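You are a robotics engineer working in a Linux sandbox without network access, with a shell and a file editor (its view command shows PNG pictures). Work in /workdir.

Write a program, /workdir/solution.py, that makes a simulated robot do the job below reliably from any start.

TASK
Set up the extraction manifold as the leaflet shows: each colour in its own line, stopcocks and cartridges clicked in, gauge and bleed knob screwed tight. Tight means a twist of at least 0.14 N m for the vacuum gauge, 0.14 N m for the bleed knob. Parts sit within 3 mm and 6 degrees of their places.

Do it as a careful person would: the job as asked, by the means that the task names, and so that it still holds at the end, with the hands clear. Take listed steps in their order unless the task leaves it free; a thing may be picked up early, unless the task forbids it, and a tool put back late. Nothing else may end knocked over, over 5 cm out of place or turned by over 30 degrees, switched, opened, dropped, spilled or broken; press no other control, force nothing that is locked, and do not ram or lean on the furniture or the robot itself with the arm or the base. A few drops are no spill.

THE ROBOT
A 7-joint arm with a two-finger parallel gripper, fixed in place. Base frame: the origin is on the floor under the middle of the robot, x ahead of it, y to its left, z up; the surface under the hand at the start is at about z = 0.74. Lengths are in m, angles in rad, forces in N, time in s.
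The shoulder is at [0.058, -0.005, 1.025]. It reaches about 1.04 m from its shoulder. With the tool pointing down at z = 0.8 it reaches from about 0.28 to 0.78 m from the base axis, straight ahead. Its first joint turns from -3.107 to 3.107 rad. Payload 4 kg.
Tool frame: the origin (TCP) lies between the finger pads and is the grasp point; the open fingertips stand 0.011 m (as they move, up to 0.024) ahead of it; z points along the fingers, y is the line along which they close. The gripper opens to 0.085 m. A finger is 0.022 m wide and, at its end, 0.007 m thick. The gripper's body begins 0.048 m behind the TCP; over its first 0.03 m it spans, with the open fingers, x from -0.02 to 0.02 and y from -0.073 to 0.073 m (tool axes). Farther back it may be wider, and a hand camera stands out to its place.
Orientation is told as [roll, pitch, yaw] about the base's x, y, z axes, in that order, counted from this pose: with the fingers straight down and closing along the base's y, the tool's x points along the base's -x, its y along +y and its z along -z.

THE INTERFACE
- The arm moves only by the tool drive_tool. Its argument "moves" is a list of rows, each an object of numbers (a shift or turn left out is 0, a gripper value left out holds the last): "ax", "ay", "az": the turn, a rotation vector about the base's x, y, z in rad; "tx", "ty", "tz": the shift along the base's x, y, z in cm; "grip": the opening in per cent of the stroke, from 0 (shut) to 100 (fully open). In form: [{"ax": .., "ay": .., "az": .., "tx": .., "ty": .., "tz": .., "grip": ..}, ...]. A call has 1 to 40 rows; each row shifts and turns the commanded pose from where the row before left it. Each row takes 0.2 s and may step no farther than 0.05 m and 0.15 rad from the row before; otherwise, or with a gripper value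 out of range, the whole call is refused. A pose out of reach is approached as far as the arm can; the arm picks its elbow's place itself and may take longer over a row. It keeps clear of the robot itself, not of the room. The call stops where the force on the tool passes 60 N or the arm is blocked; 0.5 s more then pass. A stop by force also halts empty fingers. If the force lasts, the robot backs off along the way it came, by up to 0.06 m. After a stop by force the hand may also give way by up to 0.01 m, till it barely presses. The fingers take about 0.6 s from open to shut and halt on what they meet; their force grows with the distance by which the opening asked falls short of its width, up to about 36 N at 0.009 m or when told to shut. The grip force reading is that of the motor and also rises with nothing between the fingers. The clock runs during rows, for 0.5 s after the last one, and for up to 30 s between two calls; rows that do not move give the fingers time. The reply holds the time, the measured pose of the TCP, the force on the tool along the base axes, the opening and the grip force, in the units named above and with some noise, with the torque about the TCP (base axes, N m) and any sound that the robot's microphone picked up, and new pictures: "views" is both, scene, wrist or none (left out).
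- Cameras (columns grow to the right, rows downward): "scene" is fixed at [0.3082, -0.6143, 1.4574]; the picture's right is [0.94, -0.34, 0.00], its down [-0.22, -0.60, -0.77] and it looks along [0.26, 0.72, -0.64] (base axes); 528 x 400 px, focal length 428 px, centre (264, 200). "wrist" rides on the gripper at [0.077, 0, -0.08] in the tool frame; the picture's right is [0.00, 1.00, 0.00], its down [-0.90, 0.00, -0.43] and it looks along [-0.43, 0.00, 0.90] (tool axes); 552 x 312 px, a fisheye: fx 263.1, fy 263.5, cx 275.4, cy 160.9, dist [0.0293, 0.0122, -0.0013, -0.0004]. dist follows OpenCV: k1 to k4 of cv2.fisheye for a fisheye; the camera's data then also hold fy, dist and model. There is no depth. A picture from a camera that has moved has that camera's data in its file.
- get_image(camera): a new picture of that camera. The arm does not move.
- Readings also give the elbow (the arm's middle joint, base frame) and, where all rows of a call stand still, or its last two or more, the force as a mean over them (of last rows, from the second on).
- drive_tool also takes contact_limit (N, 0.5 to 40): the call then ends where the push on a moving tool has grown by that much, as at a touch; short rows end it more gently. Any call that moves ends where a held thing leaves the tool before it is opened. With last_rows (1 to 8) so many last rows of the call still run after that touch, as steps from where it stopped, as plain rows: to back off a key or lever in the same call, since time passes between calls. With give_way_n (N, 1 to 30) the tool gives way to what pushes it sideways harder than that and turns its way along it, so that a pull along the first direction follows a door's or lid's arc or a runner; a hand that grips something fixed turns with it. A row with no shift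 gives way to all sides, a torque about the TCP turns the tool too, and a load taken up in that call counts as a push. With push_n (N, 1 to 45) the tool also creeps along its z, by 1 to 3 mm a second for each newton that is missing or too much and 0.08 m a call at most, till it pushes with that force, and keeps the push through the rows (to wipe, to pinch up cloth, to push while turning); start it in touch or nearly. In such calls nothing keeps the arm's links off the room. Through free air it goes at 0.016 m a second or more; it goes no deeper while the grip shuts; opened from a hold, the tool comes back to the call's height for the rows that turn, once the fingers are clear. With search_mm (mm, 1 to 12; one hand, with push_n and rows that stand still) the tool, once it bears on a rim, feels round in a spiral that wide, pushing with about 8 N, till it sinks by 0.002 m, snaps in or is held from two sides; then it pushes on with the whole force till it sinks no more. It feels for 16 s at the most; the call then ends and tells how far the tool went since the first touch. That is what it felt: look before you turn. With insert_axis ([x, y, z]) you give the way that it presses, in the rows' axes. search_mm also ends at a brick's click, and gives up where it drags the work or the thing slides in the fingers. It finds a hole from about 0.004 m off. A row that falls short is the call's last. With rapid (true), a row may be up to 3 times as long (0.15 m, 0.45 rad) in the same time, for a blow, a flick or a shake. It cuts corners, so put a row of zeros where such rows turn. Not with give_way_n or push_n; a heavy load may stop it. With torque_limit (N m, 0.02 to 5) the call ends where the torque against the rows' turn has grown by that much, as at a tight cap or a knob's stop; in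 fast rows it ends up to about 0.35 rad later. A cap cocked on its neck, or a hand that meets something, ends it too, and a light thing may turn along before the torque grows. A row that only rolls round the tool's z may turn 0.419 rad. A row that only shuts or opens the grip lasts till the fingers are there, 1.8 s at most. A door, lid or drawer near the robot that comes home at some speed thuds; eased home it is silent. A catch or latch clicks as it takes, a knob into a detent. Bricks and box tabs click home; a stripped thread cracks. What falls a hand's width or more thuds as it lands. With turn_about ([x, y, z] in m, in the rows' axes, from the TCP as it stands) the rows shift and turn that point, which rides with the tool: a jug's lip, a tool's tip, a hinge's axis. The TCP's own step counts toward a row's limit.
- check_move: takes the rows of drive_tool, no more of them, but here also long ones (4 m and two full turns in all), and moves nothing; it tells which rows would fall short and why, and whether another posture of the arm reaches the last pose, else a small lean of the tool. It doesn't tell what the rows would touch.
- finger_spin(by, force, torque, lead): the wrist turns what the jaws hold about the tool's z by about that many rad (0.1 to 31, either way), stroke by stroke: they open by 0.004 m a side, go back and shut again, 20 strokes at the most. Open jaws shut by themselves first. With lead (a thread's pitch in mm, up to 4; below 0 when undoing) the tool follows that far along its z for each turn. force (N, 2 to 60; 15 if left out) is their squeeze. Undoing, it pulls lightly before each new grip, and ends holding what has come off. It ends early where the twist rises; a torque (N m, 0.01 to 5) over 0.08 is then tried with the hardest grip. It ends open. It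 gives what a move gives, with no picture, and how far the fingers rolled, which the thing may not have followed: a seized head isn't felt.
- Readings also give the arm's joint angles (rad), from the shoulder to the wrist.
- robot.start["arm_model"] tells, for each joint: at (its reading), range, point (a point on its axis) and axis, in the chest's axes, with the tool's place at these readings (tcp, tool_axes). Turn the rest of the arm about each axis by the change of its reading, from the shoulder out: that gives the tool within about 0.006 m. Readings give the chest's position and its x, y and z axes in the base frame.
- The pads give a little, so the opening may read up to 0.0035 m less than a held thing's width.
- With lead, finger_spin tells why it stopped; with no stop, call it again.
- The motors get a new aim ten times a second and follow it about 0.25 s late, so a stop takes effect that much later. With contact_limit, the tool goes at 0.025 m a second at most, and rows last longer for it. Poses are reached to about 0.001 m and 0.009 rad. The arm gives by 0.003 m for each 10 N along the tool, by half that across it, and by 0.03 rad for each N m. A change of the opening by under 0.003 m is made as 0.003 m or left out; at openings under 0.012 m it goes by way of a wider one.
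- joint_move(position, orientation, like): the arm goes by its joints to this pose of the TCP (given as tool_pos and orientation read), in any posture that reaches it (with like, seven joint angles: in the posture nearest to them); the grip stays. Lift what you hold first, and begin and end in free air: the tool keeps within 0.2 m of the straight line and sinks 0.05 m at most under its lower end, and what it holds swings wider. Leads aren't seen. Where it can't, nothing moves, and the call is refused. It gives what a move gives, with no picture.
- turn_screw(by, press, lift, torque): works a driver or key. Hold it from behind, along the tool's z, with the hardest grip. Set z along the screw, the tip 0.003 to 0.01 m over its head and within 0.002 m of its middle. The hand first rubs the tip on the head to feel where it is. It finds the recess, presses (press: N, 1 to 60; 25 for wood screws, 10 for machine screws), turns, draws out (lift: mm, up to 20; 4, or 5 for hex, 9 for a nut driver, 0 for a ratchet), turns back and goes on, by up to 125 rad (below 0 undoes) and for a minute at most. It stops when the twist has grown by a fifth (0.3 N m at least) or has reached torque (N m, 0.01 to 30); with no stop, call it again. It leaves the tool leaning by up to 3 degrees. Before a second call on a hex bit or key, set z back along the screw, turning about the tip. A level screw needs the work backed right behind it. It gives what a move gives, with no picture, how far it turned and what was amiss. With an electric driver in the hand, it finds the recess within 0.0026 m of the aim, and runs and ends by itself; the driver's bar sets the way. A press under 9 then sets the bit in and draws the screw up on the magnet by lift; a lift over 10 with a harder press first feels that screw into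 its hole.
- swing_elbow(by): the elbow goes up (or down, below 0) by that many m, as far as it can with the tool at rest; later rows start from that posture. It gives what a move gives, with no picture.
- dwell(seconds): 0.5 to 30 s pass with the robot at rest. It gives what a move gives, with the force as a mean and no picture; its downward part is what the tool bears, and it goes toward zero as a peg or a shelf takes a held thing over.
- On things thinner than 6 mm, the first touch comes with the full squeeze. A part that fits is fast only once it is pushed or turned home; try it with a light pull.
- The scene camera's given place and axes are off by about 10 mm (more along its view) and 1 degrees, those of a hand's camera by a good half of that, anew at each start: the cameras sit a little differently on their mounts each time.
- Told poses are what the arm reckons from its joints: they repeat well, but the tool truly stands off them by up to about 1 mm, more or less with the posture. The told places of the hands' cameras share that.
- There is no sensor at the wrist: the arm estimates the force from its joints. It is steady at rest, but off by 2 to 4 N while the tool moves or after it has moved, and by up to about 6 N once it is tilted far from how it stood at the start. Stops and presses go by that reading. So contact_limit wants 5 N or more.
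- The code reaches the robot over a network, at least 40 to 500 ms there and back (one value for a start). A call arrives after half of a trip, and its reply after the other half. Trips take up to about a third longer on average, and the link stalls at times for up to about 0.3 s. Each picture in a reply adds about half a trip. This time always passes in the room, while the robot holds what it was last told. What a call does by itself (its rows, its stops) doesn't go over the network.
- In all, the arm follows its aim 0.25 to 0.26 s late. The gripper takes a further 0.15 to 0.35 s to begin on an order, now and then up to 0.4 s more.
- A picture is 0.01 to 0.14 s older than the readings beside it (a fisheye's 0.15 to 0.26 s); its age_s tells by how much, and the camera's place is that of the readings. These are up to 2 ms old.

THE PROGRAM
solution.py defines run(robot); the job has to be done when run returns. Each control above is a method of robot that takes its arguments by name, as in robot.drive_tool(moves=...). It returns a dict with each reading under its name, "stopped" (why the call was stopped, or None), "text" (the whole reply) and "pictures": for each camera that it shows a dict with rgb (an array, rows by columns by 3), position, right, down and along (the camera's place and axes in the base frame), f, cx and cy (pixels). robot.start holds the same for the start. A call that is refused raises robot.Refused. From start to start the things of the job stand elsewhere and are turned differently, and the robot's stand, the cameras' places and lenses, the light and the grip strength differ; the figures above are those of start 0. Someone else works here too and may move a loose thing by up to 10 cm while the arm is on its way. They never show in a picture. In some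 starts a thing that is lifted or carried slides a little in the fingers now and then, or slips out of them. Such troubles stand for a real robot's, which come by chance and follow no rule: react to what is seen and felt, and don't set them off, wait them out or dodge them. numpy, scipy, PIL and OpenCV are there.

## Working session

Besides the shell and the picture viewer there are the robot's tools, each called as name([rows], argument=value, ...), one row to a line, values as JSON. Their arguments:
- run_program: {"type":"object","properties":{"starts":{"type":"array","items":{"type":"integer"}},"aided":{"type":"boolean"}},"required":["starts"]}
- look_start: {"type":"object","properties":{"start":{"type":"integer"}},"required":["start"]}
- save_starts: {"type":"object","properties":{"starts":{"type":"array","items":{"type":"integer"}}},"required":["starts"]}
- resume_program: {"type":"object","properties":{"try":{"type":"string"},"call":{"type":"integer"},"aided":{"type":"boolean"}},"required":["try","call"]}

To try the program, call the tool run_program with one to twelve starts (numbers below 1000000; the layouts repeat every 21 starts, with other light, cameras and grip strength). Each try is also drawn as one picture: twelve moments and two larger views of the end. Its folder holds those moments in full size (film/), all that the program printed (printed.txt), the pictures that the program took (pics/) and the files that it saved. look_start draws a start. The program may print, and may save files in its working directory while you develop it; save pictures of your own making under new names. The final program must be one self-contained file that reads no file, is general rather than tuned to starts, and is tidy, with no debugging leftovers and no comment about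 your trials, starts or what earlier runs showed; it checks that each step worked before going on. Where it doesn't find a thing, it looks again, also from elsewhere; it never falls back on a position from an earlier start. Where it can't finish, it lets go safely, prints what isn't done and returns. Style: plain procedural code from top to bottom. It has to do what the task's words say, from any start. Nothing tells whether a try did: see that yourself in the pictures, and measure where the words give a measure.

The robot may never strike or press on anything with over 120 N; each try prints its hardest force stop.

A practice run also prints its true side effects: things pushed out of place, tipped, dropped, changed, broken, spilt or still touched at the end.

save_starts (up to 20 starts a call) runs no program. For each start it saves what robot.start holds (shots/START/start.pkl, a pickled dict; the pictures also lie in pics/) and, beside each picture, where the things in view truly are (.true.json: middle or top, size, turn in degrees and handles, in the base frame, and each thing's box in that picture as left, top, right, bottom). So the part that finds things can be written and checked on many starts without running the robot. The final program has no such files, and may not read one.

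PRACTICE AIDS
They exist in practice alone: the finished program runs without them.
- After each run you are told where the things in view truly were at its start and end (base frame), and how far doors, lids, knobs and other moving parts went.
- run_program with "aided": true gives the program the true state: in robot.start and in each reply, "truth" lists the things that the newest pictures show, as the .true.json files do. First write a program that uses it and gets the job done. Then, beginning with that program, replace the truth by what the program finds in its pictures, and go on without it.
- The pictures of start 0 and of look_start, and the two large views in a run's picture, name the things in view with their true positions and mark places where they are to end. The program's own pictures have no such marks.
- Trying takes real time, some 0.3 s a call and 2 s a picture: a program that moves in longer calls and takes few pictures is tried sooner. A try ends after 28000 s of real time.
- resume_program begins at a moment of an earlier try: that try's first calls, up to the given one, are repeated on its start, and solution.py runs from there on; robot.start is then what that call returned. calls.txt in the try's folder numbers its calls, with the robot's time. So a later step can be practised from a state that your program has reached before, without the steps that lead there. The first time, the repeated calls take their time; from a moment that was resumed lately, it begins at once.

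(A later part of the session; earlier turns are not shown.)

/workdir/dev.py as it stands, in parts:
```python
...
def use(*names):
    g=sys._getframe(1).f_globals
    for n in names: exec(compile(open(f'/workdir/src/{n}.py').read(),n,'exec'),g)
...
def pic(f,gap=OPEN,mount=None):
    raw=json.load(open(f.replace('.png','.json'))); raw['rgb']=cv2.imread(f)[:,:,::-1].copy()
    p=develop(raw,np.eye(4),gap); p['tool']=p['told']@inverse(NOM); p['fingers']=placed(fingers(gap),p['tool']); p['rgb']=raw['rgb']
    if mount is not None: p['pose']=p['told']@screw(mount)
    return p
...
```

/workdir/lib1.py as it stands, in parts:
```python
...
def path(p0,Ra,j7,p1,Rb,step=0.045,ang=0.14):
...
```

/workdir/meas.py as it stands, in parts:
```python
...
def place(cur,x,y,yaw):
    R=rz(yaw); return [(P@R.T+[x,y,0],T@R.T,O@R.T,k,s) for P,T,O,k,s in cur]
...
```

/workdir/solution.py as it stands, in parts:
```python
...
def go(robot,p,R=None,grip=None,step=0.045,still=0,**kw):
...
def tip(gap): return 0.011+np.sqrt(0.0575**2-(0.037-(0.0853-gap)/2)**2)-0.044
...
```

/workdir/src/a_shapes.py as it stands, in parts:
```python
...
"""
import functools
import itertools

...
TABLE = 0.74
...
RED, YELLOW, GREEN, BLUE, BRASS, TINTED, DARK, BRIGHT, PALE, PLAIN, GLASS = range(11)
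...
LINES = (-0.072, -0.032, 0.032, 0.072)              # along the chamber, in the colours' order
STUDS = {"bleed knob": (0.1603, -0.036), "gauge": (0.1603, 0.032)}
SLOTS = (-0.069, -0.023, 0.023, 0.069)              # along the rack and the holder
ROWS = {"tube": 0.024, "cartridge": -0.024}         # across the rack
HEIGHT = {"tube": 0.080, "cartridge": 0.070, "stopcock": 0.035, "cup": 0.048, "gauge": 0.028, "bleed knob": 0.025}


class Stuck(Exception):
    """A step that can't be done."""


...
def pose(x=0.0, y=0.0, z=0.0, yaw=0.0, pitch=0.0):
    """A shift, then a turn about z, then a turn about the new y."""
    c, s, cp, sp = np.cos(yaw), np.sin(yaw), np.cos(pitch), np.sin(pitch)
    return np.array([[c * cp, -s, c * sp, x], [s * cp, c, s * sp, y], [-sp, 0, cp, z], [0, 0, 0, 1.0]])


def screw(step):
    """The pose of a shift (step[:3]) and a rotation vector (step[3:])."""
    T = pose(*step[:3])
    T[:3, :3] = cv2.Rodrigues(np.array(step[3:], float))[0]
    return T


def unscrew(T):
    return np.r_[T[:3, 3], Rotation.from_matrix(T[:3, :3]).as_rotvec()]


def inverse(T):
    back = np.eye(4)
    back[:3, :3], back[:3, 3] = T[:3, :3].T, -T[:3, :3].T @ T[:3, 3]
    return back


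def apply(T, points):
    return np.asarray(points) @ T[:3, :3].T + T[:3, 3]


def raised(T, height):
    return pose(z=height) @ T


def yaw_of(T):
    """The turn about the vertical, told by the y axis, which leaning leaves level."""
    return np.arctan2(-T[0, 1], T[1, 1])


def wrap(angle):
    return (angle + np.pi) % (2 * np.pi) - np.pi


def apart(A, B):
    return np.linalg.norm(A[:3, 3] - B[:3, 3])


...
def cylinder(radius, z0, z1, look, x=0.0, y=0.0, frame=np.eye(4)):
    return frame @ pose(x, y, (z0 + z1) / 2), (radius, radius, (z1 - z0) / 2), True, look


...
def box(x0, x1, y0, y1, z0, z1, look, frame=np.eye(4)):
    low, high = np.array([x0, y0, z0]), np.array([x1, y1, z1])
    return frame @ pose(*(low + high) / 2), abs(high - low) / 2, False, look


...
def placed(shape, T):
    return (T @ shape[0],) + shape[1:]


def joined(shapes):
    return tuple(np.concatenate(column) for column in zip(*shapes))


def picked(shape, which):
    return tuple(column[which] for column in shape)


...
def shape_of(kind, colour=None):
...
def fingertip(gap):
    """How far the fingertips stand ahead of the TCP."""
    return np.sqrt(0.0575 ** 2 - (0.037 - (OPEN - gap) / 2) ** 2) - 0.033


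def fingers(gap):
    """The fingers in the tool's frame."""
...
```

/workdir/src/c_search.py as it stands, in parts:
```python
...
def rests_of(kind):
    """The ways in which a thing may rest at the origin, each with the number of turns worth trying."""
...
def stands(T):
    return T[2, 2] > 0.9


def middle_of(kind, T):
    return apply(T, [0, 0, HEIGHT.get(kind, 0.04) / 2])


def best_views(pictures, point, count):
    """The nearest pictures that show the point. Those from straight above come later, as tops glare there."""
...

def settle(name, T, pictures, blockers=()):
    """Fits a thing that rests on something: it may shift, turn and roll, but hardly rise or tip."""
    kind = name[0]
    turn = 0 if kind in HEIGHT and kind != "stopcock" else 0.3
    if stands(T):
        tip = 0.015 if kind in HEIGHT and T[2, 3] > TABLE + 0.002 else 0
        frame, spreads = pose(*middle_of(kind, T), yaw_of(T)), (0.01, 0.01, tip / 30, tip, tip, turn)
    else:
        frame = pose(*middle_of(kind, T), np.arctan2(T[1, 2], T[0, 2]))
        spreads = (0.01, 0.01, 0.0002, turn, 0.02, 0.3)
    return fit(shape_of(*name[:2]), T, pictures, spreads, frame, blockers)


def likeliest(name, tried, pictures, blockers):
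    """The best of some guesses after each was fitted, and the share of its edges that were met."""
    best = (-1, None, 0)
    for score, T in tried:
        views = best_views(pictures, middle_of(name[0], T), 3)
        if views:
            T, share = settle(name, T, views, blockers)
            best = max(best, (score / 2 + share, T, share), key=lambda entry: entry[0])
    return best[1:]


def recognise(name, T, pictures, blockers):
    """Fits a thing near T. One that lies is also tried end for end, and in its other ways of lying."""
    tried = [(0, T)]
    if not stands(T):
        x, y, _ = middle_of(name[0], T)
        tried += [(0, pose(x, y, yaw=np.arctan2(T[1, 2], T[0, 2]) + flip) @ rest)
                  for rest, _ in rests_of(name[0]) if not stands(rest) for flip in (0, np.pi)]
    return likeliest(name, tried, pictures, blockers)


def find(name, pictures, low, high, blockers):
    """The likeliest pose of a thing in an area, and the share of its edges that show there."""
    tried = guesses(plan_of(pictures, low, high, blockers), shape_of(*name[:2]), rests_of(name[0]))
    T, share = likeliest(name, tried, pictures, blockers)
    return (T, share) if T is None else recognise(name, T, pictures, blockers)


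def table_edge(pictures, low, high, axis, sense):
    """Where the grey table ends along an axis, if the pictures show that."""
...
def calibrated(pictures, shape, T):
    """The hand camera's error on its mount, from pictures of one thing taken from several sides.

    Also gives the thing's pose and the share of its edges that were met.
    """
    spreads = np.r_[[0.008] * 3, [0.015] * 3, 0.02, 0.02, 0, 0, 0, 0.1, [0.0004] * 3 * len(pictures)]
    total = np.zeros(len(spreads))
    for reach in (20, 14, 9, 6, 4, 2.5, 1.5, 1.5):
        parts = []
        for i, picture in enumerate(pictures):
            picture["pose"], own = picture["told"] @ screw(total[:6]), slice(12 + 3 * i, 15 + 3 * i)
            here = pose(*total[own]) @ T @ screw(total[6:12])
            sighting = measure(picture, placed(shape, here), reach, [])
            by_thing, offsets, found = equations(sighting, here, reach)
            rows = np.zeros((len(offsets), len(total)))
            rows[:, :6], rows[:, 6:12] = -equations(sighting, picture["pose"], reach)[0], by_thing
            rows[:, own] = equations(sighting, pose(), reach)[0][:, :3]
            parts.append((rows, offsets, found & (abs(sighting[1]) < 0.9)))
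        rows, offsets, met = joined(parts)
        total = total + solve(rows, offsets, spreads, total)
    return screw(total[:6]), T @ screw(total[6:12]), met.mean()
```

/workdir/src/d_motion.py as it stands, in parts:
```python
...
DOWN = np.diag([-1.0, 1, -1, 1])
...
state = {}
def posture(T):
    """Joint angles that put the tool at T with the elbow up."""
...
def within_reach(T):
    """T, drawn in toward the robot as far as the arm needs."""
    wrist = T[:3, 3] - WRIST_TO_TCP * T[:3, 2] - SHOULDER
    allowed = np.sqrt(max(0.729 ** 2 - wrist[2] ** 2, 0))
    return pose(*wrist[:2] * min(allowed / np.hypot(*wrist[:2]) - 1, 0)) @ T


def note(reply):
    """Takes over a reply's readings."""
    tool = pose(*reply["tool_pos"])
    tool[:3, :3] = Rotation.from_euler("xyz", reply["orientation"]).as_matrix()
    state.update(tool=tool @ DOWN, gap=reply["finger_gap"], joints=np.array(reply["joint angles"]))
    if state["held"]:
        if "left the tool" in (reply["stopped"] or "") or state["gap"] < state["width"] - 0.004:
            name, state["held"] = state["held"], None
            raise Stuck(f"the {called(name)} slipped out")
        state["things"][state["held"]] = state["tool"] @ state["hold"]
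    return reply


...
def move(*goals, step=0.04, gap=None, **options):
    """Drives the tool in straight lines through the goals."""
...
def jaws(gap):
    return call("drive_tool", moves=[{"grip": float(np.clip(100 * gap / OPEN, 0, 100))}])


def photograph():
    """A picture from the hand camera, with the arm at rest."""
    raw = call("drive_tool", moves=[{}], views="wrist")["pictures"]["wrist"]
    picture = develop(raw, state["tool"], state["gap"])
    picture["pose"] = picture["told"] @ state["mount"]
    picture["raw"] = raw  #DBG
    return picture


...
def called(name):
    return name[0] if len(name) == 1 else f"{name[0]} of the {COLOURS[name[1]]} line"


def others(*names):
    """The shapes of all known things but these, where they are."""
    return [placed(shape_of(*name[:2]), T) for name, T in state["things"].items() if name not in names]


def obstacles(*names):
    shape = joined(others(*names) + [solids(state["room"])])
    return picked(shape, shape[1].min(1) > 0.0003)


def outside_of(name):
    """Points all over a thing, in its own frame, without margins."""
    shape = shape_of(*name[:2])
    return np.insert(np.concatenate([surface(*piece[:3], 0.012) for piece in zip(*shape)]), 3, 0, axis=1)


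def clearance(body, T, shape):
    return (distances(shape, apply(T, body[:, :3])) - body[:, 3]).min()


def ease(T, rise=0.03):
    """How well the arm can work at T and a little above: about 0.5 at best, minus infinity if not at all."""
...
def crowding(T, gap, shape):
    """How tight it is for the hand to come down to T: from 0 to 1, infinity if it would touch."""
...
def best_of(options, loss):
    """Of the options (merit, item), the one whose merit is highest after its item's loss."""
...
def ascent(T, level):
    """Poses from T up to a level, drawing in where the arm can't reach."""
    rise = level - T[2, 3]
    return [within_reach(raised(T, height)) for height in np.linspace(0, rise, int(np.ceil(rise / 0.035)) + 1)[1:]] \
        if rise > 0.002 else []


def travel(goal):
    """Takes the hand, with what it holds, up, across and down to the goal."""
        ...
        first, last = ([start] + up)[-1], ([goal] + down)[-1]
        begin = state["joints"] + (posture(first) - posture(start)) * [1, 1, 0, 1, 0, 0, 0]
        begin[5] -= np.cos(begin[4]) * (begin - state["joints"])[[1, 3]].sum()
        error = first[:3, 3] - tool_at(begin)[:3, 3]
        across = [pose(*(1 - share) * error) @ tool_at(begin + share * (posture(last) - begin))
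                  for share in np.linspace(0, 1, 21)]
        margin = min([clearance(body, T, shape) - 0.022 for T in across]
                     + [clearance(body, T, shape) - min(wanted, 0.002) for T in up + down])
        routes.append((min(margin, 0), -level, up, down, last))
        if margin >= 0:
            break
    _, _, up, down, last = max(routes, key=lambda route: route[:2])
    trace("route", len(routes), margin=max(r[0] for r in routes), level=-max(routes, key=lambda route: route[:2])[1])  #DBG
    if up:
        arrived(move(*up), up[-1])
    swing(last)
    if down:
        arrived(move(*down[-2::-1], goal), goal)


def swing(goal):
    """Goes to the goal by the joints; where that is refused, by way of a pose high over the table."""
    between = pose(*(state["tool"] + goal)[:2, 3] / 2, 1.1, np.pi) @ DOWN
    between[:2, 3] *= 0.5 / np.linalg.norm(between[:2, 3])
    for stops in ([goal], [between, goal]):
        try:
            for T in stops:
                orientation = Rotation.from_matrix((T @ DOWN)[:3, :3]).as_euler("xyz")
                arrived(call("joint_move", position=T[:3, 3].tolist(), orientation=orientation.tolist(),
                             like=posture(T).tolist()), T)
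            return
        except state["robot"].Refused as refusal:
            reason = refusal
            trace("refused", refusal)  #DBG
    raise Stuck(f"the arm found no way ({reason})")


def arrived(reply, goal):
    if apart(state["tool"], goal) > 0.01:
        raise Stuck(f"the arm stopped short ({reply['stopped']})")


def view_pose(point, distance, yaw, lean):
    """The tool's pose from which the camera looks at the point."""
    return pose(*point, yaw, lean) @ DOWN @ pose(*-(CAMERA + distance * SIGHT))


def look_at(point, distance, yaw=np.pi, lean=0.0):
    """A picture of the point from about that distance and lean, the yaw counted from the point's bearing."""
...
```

```bash
cd /workdir; python3 - <<'EOF'
import re
def sub(f,a,b,n=1):
    s=open(f).read(); assert s.count(a)>=1,(f,a); open(f,'w').write(s.replace(a,b))
sub('src/a_shapes.py','(radius, radius, (z1 - z0) / 2), True, look','np.array([radius, radius, (z1 - z0) / 2]), True, look')
f='src/c_search.py'
sub(f,'''def settle(name, T, pictures, blockers=()):
    """Fits a thing that rests on something: it may shift, turn and roll, but hardly rise or tip."""
    kind = name[0]
''','''def settle(kind, shape, T, pictures, blockers):
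    """Fits a thing that rests on something: it may shift, turn and roll, but hardly rise or tip."""
''')
sub(f,'return fit(shape_of(*name[:2]), T, pictures, spreads, frame, blockers)','return fit(shape, T, pictures, spreads, frame, blockers)')
sub(f,'def likeliest(name, tried','def likeliest(kind, shape, tried')
sub(f,'middle_of(name[0], T)','middle_of(kind, T)')
sub(f,'settle(name, T, views, blockers)','settle(kind, shape, T, views, blockers)')
sub(f,'def recognise(name, T,','def recognise(kind, shape, T,')
sub(f,'''rests_of(name[0]) if not''','''rests_of(kind) if not''')
sub(f,'return likeliest(name, tried, pictures, blockers)','return likeliest(kind, shape, tried, pictures, blockers)')
sub(f,'def find(name, pictures','def find(kind, shape, pictures')
sub(f,'shape_of(*name[:2]), rests_of(name[0]))','shape, rests_of(kind))')
sub(f,'likeliest(name, tried, pictures, blockers)','likeliest(kind, shape, tried, pictures, blockers)')
sub(f,'recognise(name, T, pictures, blockers)','recognise(kind, shape, T, pictures, blockers)')
sub(f,'''    Also gives the thing's pose and the share of its edges that were met.
''','''    Also gives the share of the thing's edges that were met.
''')
sub(f,'return screw(total[:6]), T @ screw(total[6:12]), met.mean()','return screw(total[:6]), met.mean()')
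f='src/d_motion.py'
sub(f,'''state["gap"] < state["width"] - 0.004:
            name, state["held"] = state["held"], None
            raise Stuck(f"the {called(name)} slipped out")''','''state["gap"] < PARTS[state["held"][0]].width - 0.003:
            state["held"] = None
            raise Stuck("it slipped out of the fingers")''')
sub('src/a_shapes.py','''class Stuck''','''# How wide a part is where it is held, how far over its foot the fingertips stand, what it goes into,
# how far over that thing's foot it comes to rest by its own weight, and how deep it has entered by then.
Part = collections.namedtuple("Part", "width level host height depth")
PARTS = {"carrier": Part(0.018, 0.066, "chamber", 0.011, 0.097),
         "tube": Part(0.0158, 0.064, "carrier", 0.006, 0.037),
         "lid": Part(0.022, 0.023, "chamber", 0.101, 0.007),
         "bleed knob": Part(0.0266, 0.012, "chamber", 0.0897, 0.001),
         "gauge": Part(0.0392, 0.013, "chamber", 0.085, 0.0055),
         "stopcock": Part(0.0117, 0.0265, "lid", 0.022, 0.005),
         "cartridge": Part(0.0158, 0.051, "lid", 0.049, 0.007),
         "cup": Part(0.0281, 0.028, "lid", 0.104, 0.014)}


class Stuck''')
sub('src/a_shapes.py','''"bleed knob": 0.025}


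# How''','''"bleed knob": 0.025}

# How''')
sub('src/a_shapes.py','import functools\n','import collections\nimport functools\n')
EOF
cat > src/e_things.py <<'EOF'


# ---------------------------------------------------------------- knowing where things are

SEEN = 0.3      # the share of its edges that a thing shows at least


def family(name):
    """A thing and all that stands in or on it."""
    return [name] + [kin for part, host in state["on"].items() if host == name for kin in family(part)]


def figure(name):
    """The shape of a thing's family, in the thing's own frame."""
    back = inverse(state["things"][name])
    return joined([placed(shape_of(*kin), back @ state["things"][kin]) for kin in family(name)])


def shift(name, T):
    change = T @ inverse(state["things"][name])
    for kin in family(name):
        state["things"][kin] = change @ state["things"][kin]


def confirmed(name, pictures):
    """Whether the pictures show the thing near its known pose, which is then corrected."""
    T, share = recognise(name[0], shape_of(*name), state["things"][name], pictures, others(name))
    trace_fit("confirm", name, T, share, pictures)  #DBG
    if share > SEEN:
        shift(name, T)
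    return share > SEEN


def overhead(x, y):
    """A picture straight down from high over the table."""
    travel(within_reach(view_pose((x, y, TABLE), 0.4, np.pi, 0.447)))
    return photograph()


def overview():
    """Pictures of all the table."""
    rows = (0.40, 0.57, 0.74)
    return [overhead(x, state["end"] - 0.17 - 0.23 * column) for column in range(4) for x in rows[::(-1) ** column]]


def seek(name, pictures, low, high):
    """Takes the likeliest place in an area for the thing's, and gives the share of its edges that show there."""
    known = name in state["things"]
    T, share = find(name[0], figure(name) if known else shape_of(*name), pictures,
                    np.maximum(low, state["area"][0]), np.minimum(high, state["area"][1]), others(*family(name)))
    trace_fit("seek", name, T, share, pictures)  #DBG
    if T is None:
        raise Stuck(f"the {called(name)} can't be seen")
    if known:
        shift(name, T)
    state["things"][name] = T
    return share


def locate(name):
    """Makes sure of a thing's pose by a close look, which it gives. Searches for the thing if it is gone."""
    base = name
    while base in state["on"]:
        base = state["on"][base]
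    for extent in (0.2, 2.0, 2.0, None):
        for yaw, lean in ((np.pi, 0.1), (2.0, 0.2)):
            point = middle_of(name[0], state["things"][name])
            picture = look_at(point, 0.17 if name[0] in HEIGHT else 0.23, yaw, lean)
            if confirmed(name, [picture]):
                return picture
        if extent:
            point[2] = TABLE
            pictures = overview() if extent > 1 else [look_at(point, 0.36, yaw, 0.3) for yaw in (1.9, np.pi, -1.9)]
            seek(base, pictures, point[:2] - extent, point[:2] + extent)
    raise Stuck(f"the {called(name)} can't be found")


def explore():
    """Finds the table's ends and gives pictures of all of it. A shelf stands beyond its left end."""
    pictures = []
    for y in (-0.1, 0.1, 0.3, 0.5):
        pictures.append(overhead(0.45, y))
        end = state["end"] = table_edge(pictures, (0.36, -0.3), (0.6, 0.8), 1, 1)
        if end is not None:
            break
    else:
        raise Stuck("the table's end can't be seen")
    state["room"].append(box(0, 1.2, end + 0.02, end + 0.5, 0, 2, PLAIN))
    pictures = overview()
    front = table_edge(pictures, (0.1, -0.3), (0.5, 0.2), 0, -1)
    if front is None:
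        raise Stuck("the table's front can't be seen")
    state["room"].append(box(front + 0.68, front + 1, -1, 1, 0, 2, PLAIN))
    state["area"] = np.array([[front + 0.02, end - 1.1], [front + 0.66, end - 0.01]])
    trace("table", front, end)  #DBG
    return pictures


def calibrate(pictures, close):
    """Learns from pictures of the lid how the camera sits on its mount."""
    lid = state["things"]["lid",]
    state["mount"], share = calibrated(close + best_views(pictures, lid[:3, 3], 4 if close else 7), shape_of("lid"), lid)
    for picture in pictures + close:
        picture["pose"] = picture["told"] @ state["mount"]
    trace("mount", unscrew(state["mount"]) * 1000, share)  #DBG
    return share


def sort_rack():
    """Tells which colour stands in which place of the rack."""
    name, things = ("full rack",), state["things"]
    pictures = [locate(name), look_at(middle_of("rack", things[name]), 0.23, 2.0, 0.2)]
    rack = things["rack",] = things.pop(name)
    for kind, row in ROWS.items():
        shares = [[settle(kind, shape_of(kind, line), rack @ pose(x, row, 0.004), pictures, [])[1] for x in SLOTS]
                  for line in range(4)]
        order = max(itertools.permutations(range(4)), key=lambda order: np.array(shares)[range(4), order].sum())
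        trace(kind, order, np.round(shares, 2).tolist())  #DBG
        for line, slot in enumerate(order):
            things[kind, line], state["on"][kind, line] = rack @ pose(SLOTS[slot], row, 0.004), ("rack",)


def survey():
    """Calibrates the camera and finds all things."""
    large = [("lid",), ("carrier",), ("chamber",), ("leaflet",), ("apparatus",), ("full rack",), ("holder",)]
    pictures = explore()
    for _ in range(3):
        state["things"] = {}
        seek(("lid",), pictures, *state["area"])
        calibrate(pictures, [])
        for name in large:
            seek(name, pictures, *state["area"])
        close = [locate(("lid",))]
        point = middle_of("lid", state["things"]["lid",])
        close += [look_at(point, 0.18, yaw, lean) for yaw, lean in ((0.55, 0), (1.85, 0), (np.pi, 0.6), (-1.85, 0), (-0.55, 0))]
        if calibrate(pictures, close) > 0.5:
            break
        pictures = overview()
    else:
        raise Stuck("the camera can't be calibrated")
    for name in large:
        confirmed(name, pictures)
    for name in [("stopcock", line) for line in range(4)] + [("gauge",), ("bleed knob",)] + [("cup", line) for line in range(4)]:
        seek(name, pictures + close, *state["area"])
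    sort_rack()
EOF
cat > src/f_job.py <<'EOF'


# ---------------------------------------------------------------- taking hold

TURNS = np.arange(24) * np.pi / 12
Grip = collections.namedtuple("Grip", "tool width final drawback")


def heading_of(T):
    """Where a lying thing's top points, or how a standing thing is turned."""
    return yaw_of(T) if stands(T) else np.arctan2(T[1, 2], T[0, 2])


def grips(kind, T):
    """The ways to hold a part that is at T. From the final ones it can be set upright."""
    part = PARTS[kind]
    if stands(T):
        return [Grip(pose(*apply(T, [0, 0, part.level + 0.009 * lean * (kind == "lid")]), yaw, lean)
                     @ DOWN @ pose(z=-fingertip(part.width)), part.width, True, 0)
                for lean in ((0,) if kind in STUDS else (0, 0.15, 0.3, 0.45, 0.6)) for yaw in TURNS]

    def skimming(level, width, turn, lean, final, drawback):
        """The pads' lowest corners just clear the table, at this level of the part."""
        corner = pose(*apply(T, [0, 0, level])[:2], TABLE + 0.0012, heading_of(T) + turn, lean)
        return Grip(corner @ DOWN @ pose(np.copysign(0.011, lean), 0, -fingertip(width)), width, final, drawback)

    hub, middle = 0.0335 if kind == "stopcock" else part.level + 0.003, HEIGHT[kind] / 2
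    ways = [skimming(hub, part.width, 0, 0.785, True, 0), skimming(hub - 0.0024, part.width, 0, 0.96, True, 0.1),
            skimming(hub + 0.013, part.width, 0, 0, False, 0), skimming(hub - 0.009, part.width, np.pi, 0, False, 0)]
    for side, lean in itertools.product((1, -1), (0, 0.4, -0.4, 0.785, -0.785)):
        offset = side * np.copysign(0.011, lean) * (1 - abs(lean) / 0.785)
        ways.append(skimming(middle + offset, max(part.width, 0.0205), (1 - side) * np.pi / 2, lean, False, 0.4))
        if kind == "stopcock":
            way = skimming(middle, HEIGHT[kind], side * np.pi / 2, lean, False, 0.6)
            ways.append(way._replace(tool=pose(*apply(pose(yaw=heading_of(T) + np.pi / 2), [offset, 0, 0])) @ way.tool))
    return ways


def seat_of(name):
    part = PARTS[name[0]]
    x, y = STUDS.get(name[0], (LINES[name[1]] if len(name) > 1 else 0, 0))
    return state["things"][part.host,] @ pose(x, y, part.height)


def placing(name, hold):
    """The merit and the tool's pose of the best way to set a part in from this hold."""
    part, shape = PARTS[name[0]], obstacles(name)
    goals = [seat_of(name) @ pose(yaw=turn) @ inverse(hold) for turn in (TURNS if name[0] in HEIGHT else [0])]
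    return best_of([(ease(T, part.depth + 0.03), T) for T in goals], lambda T: crowding(T, part.width + 0.01, shape))


def choose_grip(name):
    """The number of the best grip, and whether the part has to be put aside and taken again after it."""
    T, shape, onward = state["things"][name], obstacles(name), {}
    ways = grips(name[0], T)

    def loss(option):
        number, aside = option
        tight, hold = crowding(ways[number].tool, ways[number].width + 0.011, shape), inverse(ways[number].tool) @ T
        if aside or tight == np.inf:
            return tight
        key = round(hold[0, 2], 1) if name[0] in HEIGHT else number
        if key not in onward:
            onward[key] = placing(name, hold)[0]
        return tight + 0.5 - onward[key]

    merits = [ease(way.tool, 0.06) - way.drawback for way in ways]
    options = [(merit, (number, False)) for number, merit in enumerate(merits) if ways[number].final]
    options += [(merit - 3, (number, True)) for number, merit in enumerate(merits)]
    merit, option = best_of(options, loss)
    trace("grip", name, option, merit)  #DBG
    if option is None:
        raise Stuck("there is no room to take hold of it")
    return option


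def take(name):
    """Picks a part up. Gives whether it has to be put aside and taken again."""
    kind, things = name[0], state["things"]
    for _ in range(4):
        pictures = [locate(name)]
        planned, (number, aside) = things[name], choose_grip(name)
        way = grips(kind, planned)[number]
        jaws(max(way.width + 0.011, 0.045))
        travel(raised(way.tool, 0.06))
        if confirmed(name, [photograph()] + pictures) and apart(planned, things[name]) < 0.005:
            break
    else:
        raise Stuck("it looks different from each side")
    way = grips(kind, things[name])[number]
    move(raised(way.tool, 0.04), gap=way.width + 0.011)
    move(raised(way.tool, 0.025))
    arrived(move(way.tool, step=0.005, contact_limit=8), way.tool, 0.003)
    jaws(way.width - 0.005 if kind == "cup" or aside else 0)
    trace_grasp(name, way)  #DBG
    if not PARTS[kind].width - 0.003 < state["gap"] < way.width + 0.003:
        raise Stuck("the fingers missed it")
    hold = inverse(state["tool"]) @ things[name]
    if way.final:
        hold = screw([0, 0, 0, *np.cross(hold[:3, 2], hold[:3, 2] * [1, 0, 1])]) @ hold
        hold[1, 3] = 0
    state["on"].pop(name, None)
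    state.update(held=name, hold=hold, origin=state["tool"])
    move(*ascent(state["tool"], state["tool"][2, 3] + 0.05), step=0.02)
    return aside


def let_go():
    """Opens the fingers and draws them up."""
    state["held"] = None
    jaws(state["gap"] + 0.01)
    move(*ascent(state["tool"], state["tool"][2, 3] + 0.04), step=0.02)


def put_down(goal):
    """Lowers what is held till it rests, with the tool about at the goal, and lets go."""
    travel(raised(goal, 0.05))
    move(raised(goal, -0.001), step=0.005, contact_limit=6)
    let_go()


def put_aside(name):
    """Puts the held part where it is easy to take again."""
    T, shape, body = state["origin"] @ state["hold"], obstacles(name), outside_of(name)
    start, options = pose(*middle_of(name[0], T)[:2], 0, heading_of(T)), []
    for x, y in itertools.product(*(np.arange(a + 0.04, b - 0.04, 0.03) for a, b in state["area"].T)):
        for turn in (np.pi, np.pi + 0.7, np.pi - 0.7) if 0.38 < np.hypot(x, y) < 0.68 else ():
            change = pose(x, y, 0, np.arctan2(y, x) + turn) @ inverse(start)
            room = clearance(body, raised(change @ T, 0.001), picked(shape, shape[0][:, 2, 3] > TABLE))
            if room > 0.015:
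                options.append((ease(change @ state["origin"]) + 30 * room - apart(change @ T, T), change))
    _, change = best_of(options, lambda change: crowding(change @ state["origin"], state["gap"] + 0.01, shape)
                        + crowding(grips(name[0], change @ T)[0].tool, 0.045, shape))
    if change is None:
        raise Stuck("there is no room to put it aside")
    put_down(change @ state["origin"])


# ---------------------------------------------------------------- setting in

def regard_hold(picture, turn=0.1):
    """Corrects how the held part sits in the fingers. Gives whether the picture shows it there."""
    name, tool = state["held"], state["tool"]
    frame = pose(*apply(tool, [0, 0, 0.015]), yaw_of(tool))
    spreads = (0.001, 0.0004, 0.003, 0.005, 0.02, 0 if name[0] in HEIGHT and name[0] != "stopcock" else turn)
    T, share = fit(shape_of(*name), state["things"][name], [picture], spreads, frame, others(name))
    trace_fit("hold", name, T, share, [picture])  #DBG
    if share > SEEN:
        state["things"][name], state["hold"] = T, inverse(tool) @ T
    return share > SEEN


def lined_up(name):
    """The tool's pose that brings the held part to its seat; a round part keeps its turn."""
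    seat = seat_of(name)
    if name[0] in HEIGHT:
        seat = seat @ pose(yaw=yaw_of(inverse(seat) @ state["things"][name]))
    return seat @ inverse(state["hold"])


def set_in(name):
    """Lowers the held part into its seat, looking at both on the way."""
    part = PARTS[name[0]]
    _, goal = placing(name, state["hold"])
    if goal is None:
        raise Stuck("there is no room to set it in")
    travel(raised(goal, part.depth + 0.03))
    for nudge in ((0, 0), (0, 0), (0.0015, 0), (-0.0015, 0), (0, 0.0015), (0, -0.0015)):
        for height in (0.007, 0.004):
            picture = photograph()
            if not confirmed((part.host,), [picture]):
                raise Stuck(f"the {part.host} isn't where it was")
            regard_hold(picture)
            goal = lined_up(name) @ pose(*nudge)
            move(raised(goal, part.depth + height), step=0.01)
        if part.depth > 0.02:
            move(raised(goal, 0.008), step=0.005, contact_limit=6)
        reply = move(raised(goal, -0.005), step=0.002, contact_limit=6)
        left = state["tool"][2, 3] - goal[2, 3]
        trace_seat(name, left, reply)  #DBG
        if left < (0.0105 if name[0] == "cartridge" else 0.0025):
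            state["on"][name] = (part.host,)
            return
        move(raised(goal, part.depth + 0.02), step=0.01)
    raise Stuck("it doesn't go in")


def click_home():
    """Pushes the held part down till it clicks."""
    for force in (22, 27, 32):
        reply = move(raised(state["tool"], -0.03), step=0.0015, contact_limit=force)
        trace_reply("push", reply)  #DBG
        if "snap" in reply["text"]:
            return
    raise Stuck("it doesn't click in")


def turn_handle(name):
    """Takes a stopcock that stands loose in its port from above, and turns its handle to the front."""
    part, things = PARTS["stopcock"], state["things"]
    picture = look_at(middle_of("stopcock", things[name]), 0.13)
    tried = [(0, seat_of(name) @ pose(yaw=yaw_of(inverse(seat_of(name)) @ things[name]) + turn)) for turn in TURNS[::2]]
    T, share = likeliest("stopcock", shape_of(*name), tried, [picture], others(name))
    trace_fit("loose", name, T, share, [picture])  #DBG
    if share < SEEN:
        raise Stuck("it didn't stay in its port")
    things[name], seat, shape = T, seat_of(name), obstacles(name)
    error = wrap(yaw_of(seat) - yaw_of(T))

    def above(yaw):
        return pose(*apply(seat, [0, 0, part.level]), yaw) @ DOWN @ pose(z=-fingertip(part.width))

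    def sweep(last):
        return posture(above(last))[6] - posture(above(last - error))[6]

    _, last = best_of([(ease(above(yaw)) + ease(above(yaw - error)) + np.sin(yaw - yaw_of(seat)) - 0.2 * abs(sweep(yaw)), yaw)
                       for yaw in TURNS], lambda yaw: crowding(above(yaw), part.width + 0.011, shape))
    if last is None:
        raise Stuck("there is no room to turn it")
    jaws(part.width + 0.011)
    travel(raised(above(last - error), 0.025))
    arrived(move(above(last - error), step=0.005, contact_limit=8), above(last - error), 0.003)
    jaws(0)
    state.update(held=name, hold=inverse(state["tool"]) @ seat @ pose(yaw=-error))
    move(*[above(last - share * sweep(last)) for share in (0.75, 0.5, 0.25, 0)])
    for _ in range(4):
        if not regard_hold(photograph(), 0.3):
            break
        error = wrap(yaw_of(seat) - yaw_of(things[name]))
        trace("handle", np.degrees(error))  #DBG
        if abs(error) < 0.025:
            return
        move(above(yaw_of(state["tool"]) + error))
    raise Stuck("its handle doesn't face the front")


def screw_tight():
    """Screws the held part down till the twist is well over what is asked."""
    state["held"] = None
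    for _ in range(8):
        reply = call("finger_spin", by=12, force=20, torque=0.2, lead=1.25)
        trace_reply("spin", reply)  #DBG
        if "rose to the torque" in (reply["stopped"] or ""):
            return
    raise Stuck("it doesn't get tight")


def sits(name):
    """Whether a look shows the part in its place. What it shows is kept."""
    kind, things = name[0], state["things"]
    home = raised(seat_of(name), {"bleed knob": -0.0092, "gauge": -0.0045, "stopcock": -0.001}.get(kind, 0))
    point = middle_of(kind, home)
    for yaw in (np.pi, 2.0):
        picture = look_at(point, 0.17 if kind in HEIGHT else 0.23, yaw, 0.1)
        if confirmed((PARTS[kind].host,), [picture]):
            home = raised(seat_of(name), home[2, 3] - seat_of(name)[2, 3])
            T, share = fit(shape_of(*name), home, [picture], (0.001, 0.001, 0.002, 0.005, 0.005, 0.02), pose(*point), others(name))
            trace_fit("sits", name, T, share, [picture], home)  #DBG
            if share > SEEN and apart(T, home) < 0.003:
                things[name] = T
                return True
    return False


def install(name):
    """Brings a part to its place and makes it fast; starts over where that goes wrong."""
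    kind = name[0]
    for _ in range(4):
        try:
            locate((PARTS[kind].host,))
            if take(name):
                put_aside(name)
                continue
            set_in(name)
            if kind == "stopcock":
                let_go()
                turn_handle(name)
            if kind in ("stopcock", "cartridge"):
                click_home()
            if kind in STUDS:
                screw_tight()
            let_go()
            if sits(name):
                return
            raise Stuck("it doesn't sit in its place")
        except Stuck as trouble:
            reason = trouble
            trace("TROUBLE", name, trouble)  #DBG
            free_hand()
    raise Stuck(f"{called(name)}: {reason}")


def free_hand():
    """Leaves a part that is in its seat there, and puts any other back where it was taken."""
    if state["held"] and state["held"] not in state["on"]:
        put_down(state["origin"])
    else:
        let_go()


# ---------------------------------------------------------------- the job

def run(robot):
    state.update(robot=robot, things={}, on={}, held=None, mount=np.eye(4),
                 room=[box(0.2, 1.2, -1, 1, 0.6, TABLE - 0.008, PLAIN)])
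    note(robot.start)
    steps = [("carrier",)] + [("tube", line) for line in range(4)] + [("lid",), ("bleed knob",), ("gauge",)]
    steps += [(kind, line) for kind in ("stopcock", "cartridge", "cup") for line in range(4)]
    try:
        survey()
        while steps:
            trace_step(steps)  #DBG
            install(steps[0])
            steps.pop(0)
        print("The manifold is set up.")
    except (Stuck, robot.Refused) as trouble:
        print(f"Stopped at: {trouble}. Not done: {', '.join(map(called, steps))}.")
EOF
python3 - <<'EOF'
def sub(f,a,b,n=1):
    s=open(f).read(); assert s.count(a)>=1,(f,a); open(f,'w').write(s.replace(a,b))
f='/workdir/src/d_motion.py'
sub(f,'''def arrived(reply, goal):
    if apart(state["tool"], goal) > 0.01:''','''def arrived(reply, goal, within=0.01):
    if apart(state["tool"], goal) > within:''')
sub(f,'shape_of(*name[:2])','shape_of(*name)')
sub(f,'''    picture["raw"] = raw  #DBG
''','''    trace_picture(picture)  #DBG
''')
sub(f,'''    trace("route", len(routes), margin=max(r[0] for r in routes), level=-max(routes, key=lambda route: route[:2])[1])  #DBG
''','''    trace_route(routes)  #DBG
''')
EOF
cat > src/z_debug.py <<'EOF'


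# ---- development only
import pickle, time, traceback, base64
np.set_printoptions(precision=2, suppress=True, linewidth=200)
DBG = dict(calls=0, pics=0, clock=0, truth=[], fits=[], snaps={}, t0=time.process_time())
def fmt(a): return f"{a:.3f}" if isinstance(a, (float, np.floating)) else str(a)
def short(name): return name[0] + (str(name[1]) if len(name) > 1 else "")
def trace(tag, *args): print(f"[{DBG['calls']} {DBG['clock']:.0f}s cpu{time.process_time() - DBG['t0']:.0f}] {tag}", *map(fmt, args), flush=True)
_note = note
def note(reply):
    DBG["clock"] = reply["clock"]; DBG["truth"] = reply.get("truth") or DBG["truth"]; DBG["reply"] = reply
    if "heard" in reply["text"]: trace("   HEARD", [l for l in reply["text"].split("\n") if "heard" in l])
    if reply["stopped"] and "as much as was asked" not in reply["stopped"] and "torque asked" not in reply["stopped"]: trace("   STOP", reply["stopped"][:150], reply["ft_force"])
    return _note(reply)
def call(control, **arguments):
    DBG["calls"] += 1
    return note(getattr(state["robot"], control)(**arguments))
def trace_picture(p):
    DBG["pics"] += 1; p["id"] = DBG["pics"]; p["gap"] = state["gap"]; p["truth"] = DBG["reply"].get("truth", [])
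def trace_route(routes):
    m = max(r[0] for r in routes)
    if m < 0: trace("   ROUTE margin", m)
TN = {"chamber": "vacuum chamber", "carrier": "carrier", "lid": "lid", "tube": "collection", "cartridge": "cartridge", "stopcock": "stopcock", "cup": "cup"}
def truth_error(name, T, truth):
    mid = apply(T, {"chamber": [.0315, .01, .054], "stopcock": [0, -.0035, .0175], "carrier": [0, 0, .043], "lid": [0, 0, .0205]}.get(name[0], [0, 0, HEIGHT.get(name[0], 0) / 2]))
    c = [t for t in truth if TN.get(name[0], "?") in t["name"]]
    if not c: return ""
    t = min(c, key=lambda t: np.linalg.norm(mid - t["centre"]))
    if np.linalg.norm(mid - t["centre"]) > .025: return "T:none"
    s = "T:" + ",".join("%.1f" % v for v in (mid - t["centre"]) * 1000)
    if name[0] in ("chamber", "carrier", "lid", "stopcock"):
        s += " %.1fdeg" % np.degrees(wrap((yaw_of(T) if stands(T) else heading_of(T) + np.pi / 2) - np.radians(t["yaw"])))
    return s + (" tilt%d" % t["tilt"] if t["tilt"] else "")
def trace_fit(tag, name, T, share, pictures, ref=None):
    ref = state["things"].get(name) if ref is None else ref
    if T is None: return trace("  " + tag, short(name), "none")
    d = "" if ref is None else "d " + ",".join("%.1f" % v for v in (T[:3, 3] - ref[:3, 3]) * 1000) + " r " + ",".join("%.1f" % v for v in np.degrees(unscrew(T @ inverse(ref))[3:]))
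    ps = best_views(pictures, middle_of(name[0], T), 3) or pictures
    if tag == "seek": d += " at %.3f %.3f %.3f %d%s" % (*T[:3, 3], np.degrees(heading_of(T)), "" if stands(T) else " lying")
    trace("  " + tag, "#%d" % len(DBG["fits"]), short(name), "%.2f" % share, d, truth_error(name, T, ps[0]["truth"]) if ps else "")
    DBG["fits"].append(dict(tag=tag, name=name, T=T, share=share, ref=ref, things=dict(state["things"]), pics=[(p["id"], p["gap"], p["pose"], p["tool"]) for p in ps]))
def trace_grasp(name, way): trace("  grasp", short(name), "gap %.4f" % state["gap"], "force", DBG["reply"]["grip_force"], "off", (state["tool"][:3, 3] - way.tool[:3, 3]) * 1000)
def trace_seat(name, left, reply): trace("  seat", short(name), "left %.1f" % (left * 1000), "F", reply["ft_force"], "touch" if reply["stopped"] else "free")
def trace_reply(tag, r): trace("  " + tag, r["tool_pos"], r["ft_force"], r["finger_gap"], r.get("fingers rolled", ""), (r["stopped"] or "")[:60])
def trace_step(steps):
    trace("STEP", short(steps[0]))
    DBG["snaps"][DBG["calls"]] = pickle.dumps((list(steps), {k: v for k, v in state.items() if k != "robot"}))
_run = run
def run(robot):
    try: _run(robot)
    except Exception: traceback.print_exc(); print(traceback.format_exc())
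    finally:
        pickle.dump(dict(fits=DBG["fits"], snaps=DBG["snaps"]), open("debug.pkl", "wb")); trace("END pics", DBG["pics"])
EOF
cat > build.py <<'EOF'
import sys,glob
final='final' in sys.argv
out=''
for f in sorted(glob.glob('/workdir/src/*.py')):
    if final and 'debug' in f: continue
    out+=''.join(l for l in open(f) if not(final and '#DBG' in l))
open('/workdir/solution.py','w').write(out); compile(out,'s','exec'); print(len(out.split('\n')),'lines')
EOF
python3 build.py; cat runs/016_start0/calls.txt | head -5; ls runs/016_start0/pics | head -4
```

```text
1385 lines
1 11.6 s joint_move
2 12.7 s drive_tool
3 14.7 s drive_tool
4 16.5 s drive_tool
5 18.8 s drive_tool
000_scene.json
000_scene.png
000_wrist.json
000_wrist.png
```

run_program(starts=[12], aided=true)

```text
start 12: the program ran to its end; ended at 41 s after 19 calls; force stops 0; side effects: none; picture: runs/019_start12/film.png
truly, at the start (base frame, m): glass vacuum chamber middle [0.571, 0.087, 0.794], turned -87.0 degrees; tube carrier middle [0.388, 0.322, 0.783], turned -175.0 degrees; chamber lid middle [0.394, 0.138, 0.76], turned -106.0 degrees; collection tube middle [0.645, 0.336, 0.784], turned -84.0 degrees; sample cup middle [0.406, -0.2, 0.764], turned 138.0 degrees; collection tube middle [0.636, 0.428, 0.784], turned -84.0 degrees; sample cup middle [0.69, -0.212, 0.764], turned 96.0 degrees; collection tube middle [0.65, 0.291, 0.784], turned -84.0 degrees; sample cup middle [0.632, -0.33, 0.764], turned -104.0 degrees; collection tube middle [0.641, 0.382, 0.784], turned -84.0 degrees; sample cup middle [0.383, -0.312, 0.764], turned 156.0 degrees; stopcock middle [0.523, -0.257, 0.746], turned -150.0 degrees; sorbent cartridge middle [0.602, 0.286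, 0.779], turned -84.0 degrees; stopcock middle [0.694, -0.089, 0.746], turned 36.0 degrees; sorbent cartridge middle [0.597, 0.332, 0.779], turned -84.0 degrees; stopcock middle [0.484, -0.268, 0.746], turned 55.0 degrees
truly, at the end (base frame, m): glass vacuum chamber middle [0.571, 0.087, 0.794], turned -87.0 degrees; tube carrier middle [0.388, 0.322, 0.783], turned -175.0 degrees; chamber lid middle [0.394, 0.138, 0.76], turned -106.0 degrees; collection tube middle [0.645, 0.336, 0.784], turned -84.0 degrees; sample cup middle [0.406, -0.2, 0.764], turned 138.0 degrees; collection tube middle [0.636, 0.428, 0.784], turned -84.0 degrees; sample cup middle [0.69, -0.212, 0.764], turned 96.0 degrees; collection tube middle [0.65, 0.291, 0.784], turned -84.0 degrees; sample cup middle [0.632, -0.33, 0.764], turned -104.0 degrees; collection tube middle [0.641, 0.382, 0.784], turned -84.0 degrees; sample cup middle [0.383, -0.312, 0.764], turned 156.0 degrees; stopcock middle [0.523, -0.257, 0.746], turned -150.0 degrees; sorbent cartridge middle [0.602, 0.286, 0.779], turned -84.0 degrees; stopcock middle [0.694, -0.089, 0.746], turned 36.0 degrees; sorbent cartridge middle [0.597, 0.332, 0.779], turned -84.0 degrees; stopcock middle [0.484, -0.268, 0.746], turned 55.0 degrees
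[17 36s cpu0] refused it found no way there; nothing moved
[19 40s cpu0] refused it found no way there; nothing moved
Stopped at: the arm found no way (it found no way there; nothing moved). Not done: carrier, tube of the red line, tube of the yellow line, tube of the green line, tube of the blue line, lid, bleed knob, gauge, stopcock of the red line, stopcock of the yellow line, stopcock of the green line, stopcock of the blue line, cartridge of the red line, cartridge of the yellow line, cartridge of the green line, cartridge of the blue line, cup of the red line, cup of the yellow line, cup of the green line, cup of the blue line.
[19 40s cpu0] END pics 8
```

```bash
cd /workdir; cat runs/019_start12/calls.txt; ls runs/019_start12/pics; sed -n '/^def run/,$p' runs/017_start12/solution.py; python3 - <<'EOF'
from dev import *
use('c_search','d_motion')
for f in sorted(glob.glob('runs/019_start12/pics/*wrist.png')):
    p=pic(f); print(p['tool'][:3,3],posture(p['tool']),ease(p['tool'],0))
for x in (.4,.57,.74):
  for y in (.35,.1,-.1,-.35):
    T=within_reach(view_pose((x,y,TABLE),.4,np.pi,.447)); print(x,y,T[:3,3],posture(T))
EOF
```

```text
1 6.4 s joint_move
2 7.5 s drive_tool
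3 12.1 s joint_move
4 13.2 s drive_tool
5 16.7 s joint_move
6 17.8 s drive_tool
7 20.3 s joint_move
8 21.5 s drive_tool
9 24.4 s joint_move
10 25.4 s drive_tool
11 28.2 s joint_move
12 29.3 s drive_tool
13 31.9 s joint_move
14 33.0 s drive_tool
15 35.3 s joint_move
16 36.4 s drive_tool
17 40.3 s joint_move
000_scene.json
000_scene.png
000_wrist.json
000_wrist.png
003_wrist.json
003_wrist.png
006_wrist.json
006_wrist.png
008_wrist.json
008_wrist.png
011_wrist.json
011_wrist.png
014_wrist.json
014_wrist.png
016_wrist.json
016_wrist.png
019_wrist.json
019_wrist.png
021_wrist.json
021_wrist.png
def run(robot):
    note(robot.start); T={}
    def keep(r):
        for t in r.get('truth',[]): T[(t['name'],tuple(t['centre']))]=t
    keep(robot.start)
    first=True
    for i,y in enumerate((0.40,0.16,-0.08,-0.32)):
        for x in (0.40,0.57,0.74)[::1 if i%2==0 else -1]:
            R=attitude(np.pi,0.447); p=np.array([x,y,1.14])-R@CAM
            if first: note(robot.joint_move(position=p.tolist(),orientation=Rot.from_matrix(R@DOWN).as_euler('xyz').tolist(),like=joints_for(p,R).tolist())); first=False
            r=go(robot,p,R,views='wrist',still=1); keep(r)
    print(S['q'],S['p']-p)
    json.dump(list(T.values()),open('truth.json','w'))
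[0.3845 0.2335 1.1149] [ 0.6217  0.2058  0.      1.4037 -0.0025  1.5332  2.521 ] 0.4495790140902157
[ 0.4152 -0.1009  1.0336] [-0.4276 -0.102   0.      2.1013 -0.2668  0.7483  0.5855] 0.19628656099369787
[0.4151 0.1003 1.0341] [ 0.4216 -0.1016  0.      2.0972  0.2569  0.7532 -0.5775] 0.20361080001018037
[0.3652 0.3596 1.0343] [ 1.1255  0.2579  0.      1.6977  0.4701  1.0353 -1.3339] 0.20589021770882468
[0.5349 0.3597 1.034 ] [ 0.8118  0.4779  0.      1.3668  0.3781  1.0131 -0.9638] 0.21347249994907225
[0.7049 0.3596 1.0343] [ 0.6129  0.8308  0.      0.724   0.2669  1.2253 -0.6544] 0.21930267479706753
[0.7052 0.1296 1.034 ] [ 0.2505  0.5533  0.      1.2411  0.1402  0.917  -0.3089] 0.22517827949472366
[0.5357 0.1299 1.0344] [ 0.3666  0.1849  0.      1.7945  0.234   0.7553 -0.5017] 0.22123302212289167
[0.3648 0.1295 1.0339] [ 0.6499 -0.1763  0.      2.1602  0.3656  0.8256 -0.8539] 0.12456880343707664
0.4 0.35 [0.365  0.35   1.0346] [ 1.1158  0.2376  0.      1.7247  0.4718  1.0243 -1.3329]
0.4 0.1 [0.365  0.1    1.0346] [ 0.5286 -0.2195  0.      2.1877  0.3073  0.8049 -0.7013]
0.4 -0.1 [ 0.365  -0.1     1.0346] [-0.5286 -0.2195  0.      2.1877 -0.3073  0.8049  0.7013]
0.4 -0.35 [ 0.365  -0.35    1.0346] [-1.1158  0.2376  0.      1.7247 -0.4718  1.0243  1.3329]
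0.57 0.35 [0.535  0.35   1.0346] [ 0.7981  0.4605  0.      1.3938  0.3772  0.998  -0.9579]
0.57 0.1 [0.535  0.1    1.0346] [ 0.2851  0.1615  0.      1.8227  0.1824  0.7345 -0.3944]
0.57 -0.1 [ 0.535  -0.1     1.0346] [-0.2851  0.1615  0.      1.8227 -0.1824  0.7345  0.3944]
0.57 -0.35 [ 0.535  -0.35    1.0346] [-0.7981  0.4605  0.      1.3938 -0.3772  0.998   0.9579]
0.74 0.35 [0.705  0.35   1.0346] [ 0.6003  0.8115  0.      0.7614  0.2647  1.204  -0.65  ]
0.74 0.1 [0.705  0.1    1.0346] [ 0.1932  0.5365  0.      1.2676  0.1061  0.9005 -0.2406]
0.74 -0.1 [ 0.705  -0.1     1.0346] [-0.1932  0.5365  0.      1.2676 -0.1061  0.9005  0.2406]
0.74 -0.35 [ 0.705  -0.35    1.0346] [-0.6003  0.8115  0.      0.7614 -0.2647  1.204   0.65  ]
```

```bash
cd /workdir; python3 - <<'EOF'
def sub(f,a,b,n=1):
    s=open(f).read(); assert s.count(a)>=1,(f,a); open(f,'w').write(s.replace(a,b))
f='/workdir/src/d_motion.py'
s=open(f).read()
i,j=s.index('def swing(goal)'),s.index('def arrived')
s=s[:i]+'''def swing(path):
    """Goes to the path's end by the joints or, where that is refused, along the path."""
    goal = path[-1]
    orientation = Rotation.from_matrix((goal @ DOWN)[:3, :3]).as_euler("xyz")
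    try:
        reply = call("joint_move", position=goal[:3, 3].tolist(), orientation=orientation.tolist(), like=posture(goal).tolist())
    except state["robot"].Refused:
        trace("   REFUSED", state["tool"][:3, 3], state["joints"], goal[:3, 3], posture(goal))  #DBG
        reply = move(*path[1:])
    arrived(reply, goal)


'''+s[j:]
open(f,'w').write(s)
sub(f,'routes.append((min(margin, 0), -level, up, down, last))','routes.append((min(margin, 0), -level, up, across, down))')
sub(f,'_, _, up, down, last = max','_, _, up, across, down = max')
sub(f,'    swing(last)','    swing(across)')
sub('/workdir/src/z_debug.py','''    DBG["calls"] += 1
    return note(getattr(state["robot"], control)(**arguments))''','''    reply = getattr(state["robot"], control)(**arguments)
    DBG["calls"] += 1
    return note(reply)''')
EOF
python3 build.py
```

```text
1381 lines
```

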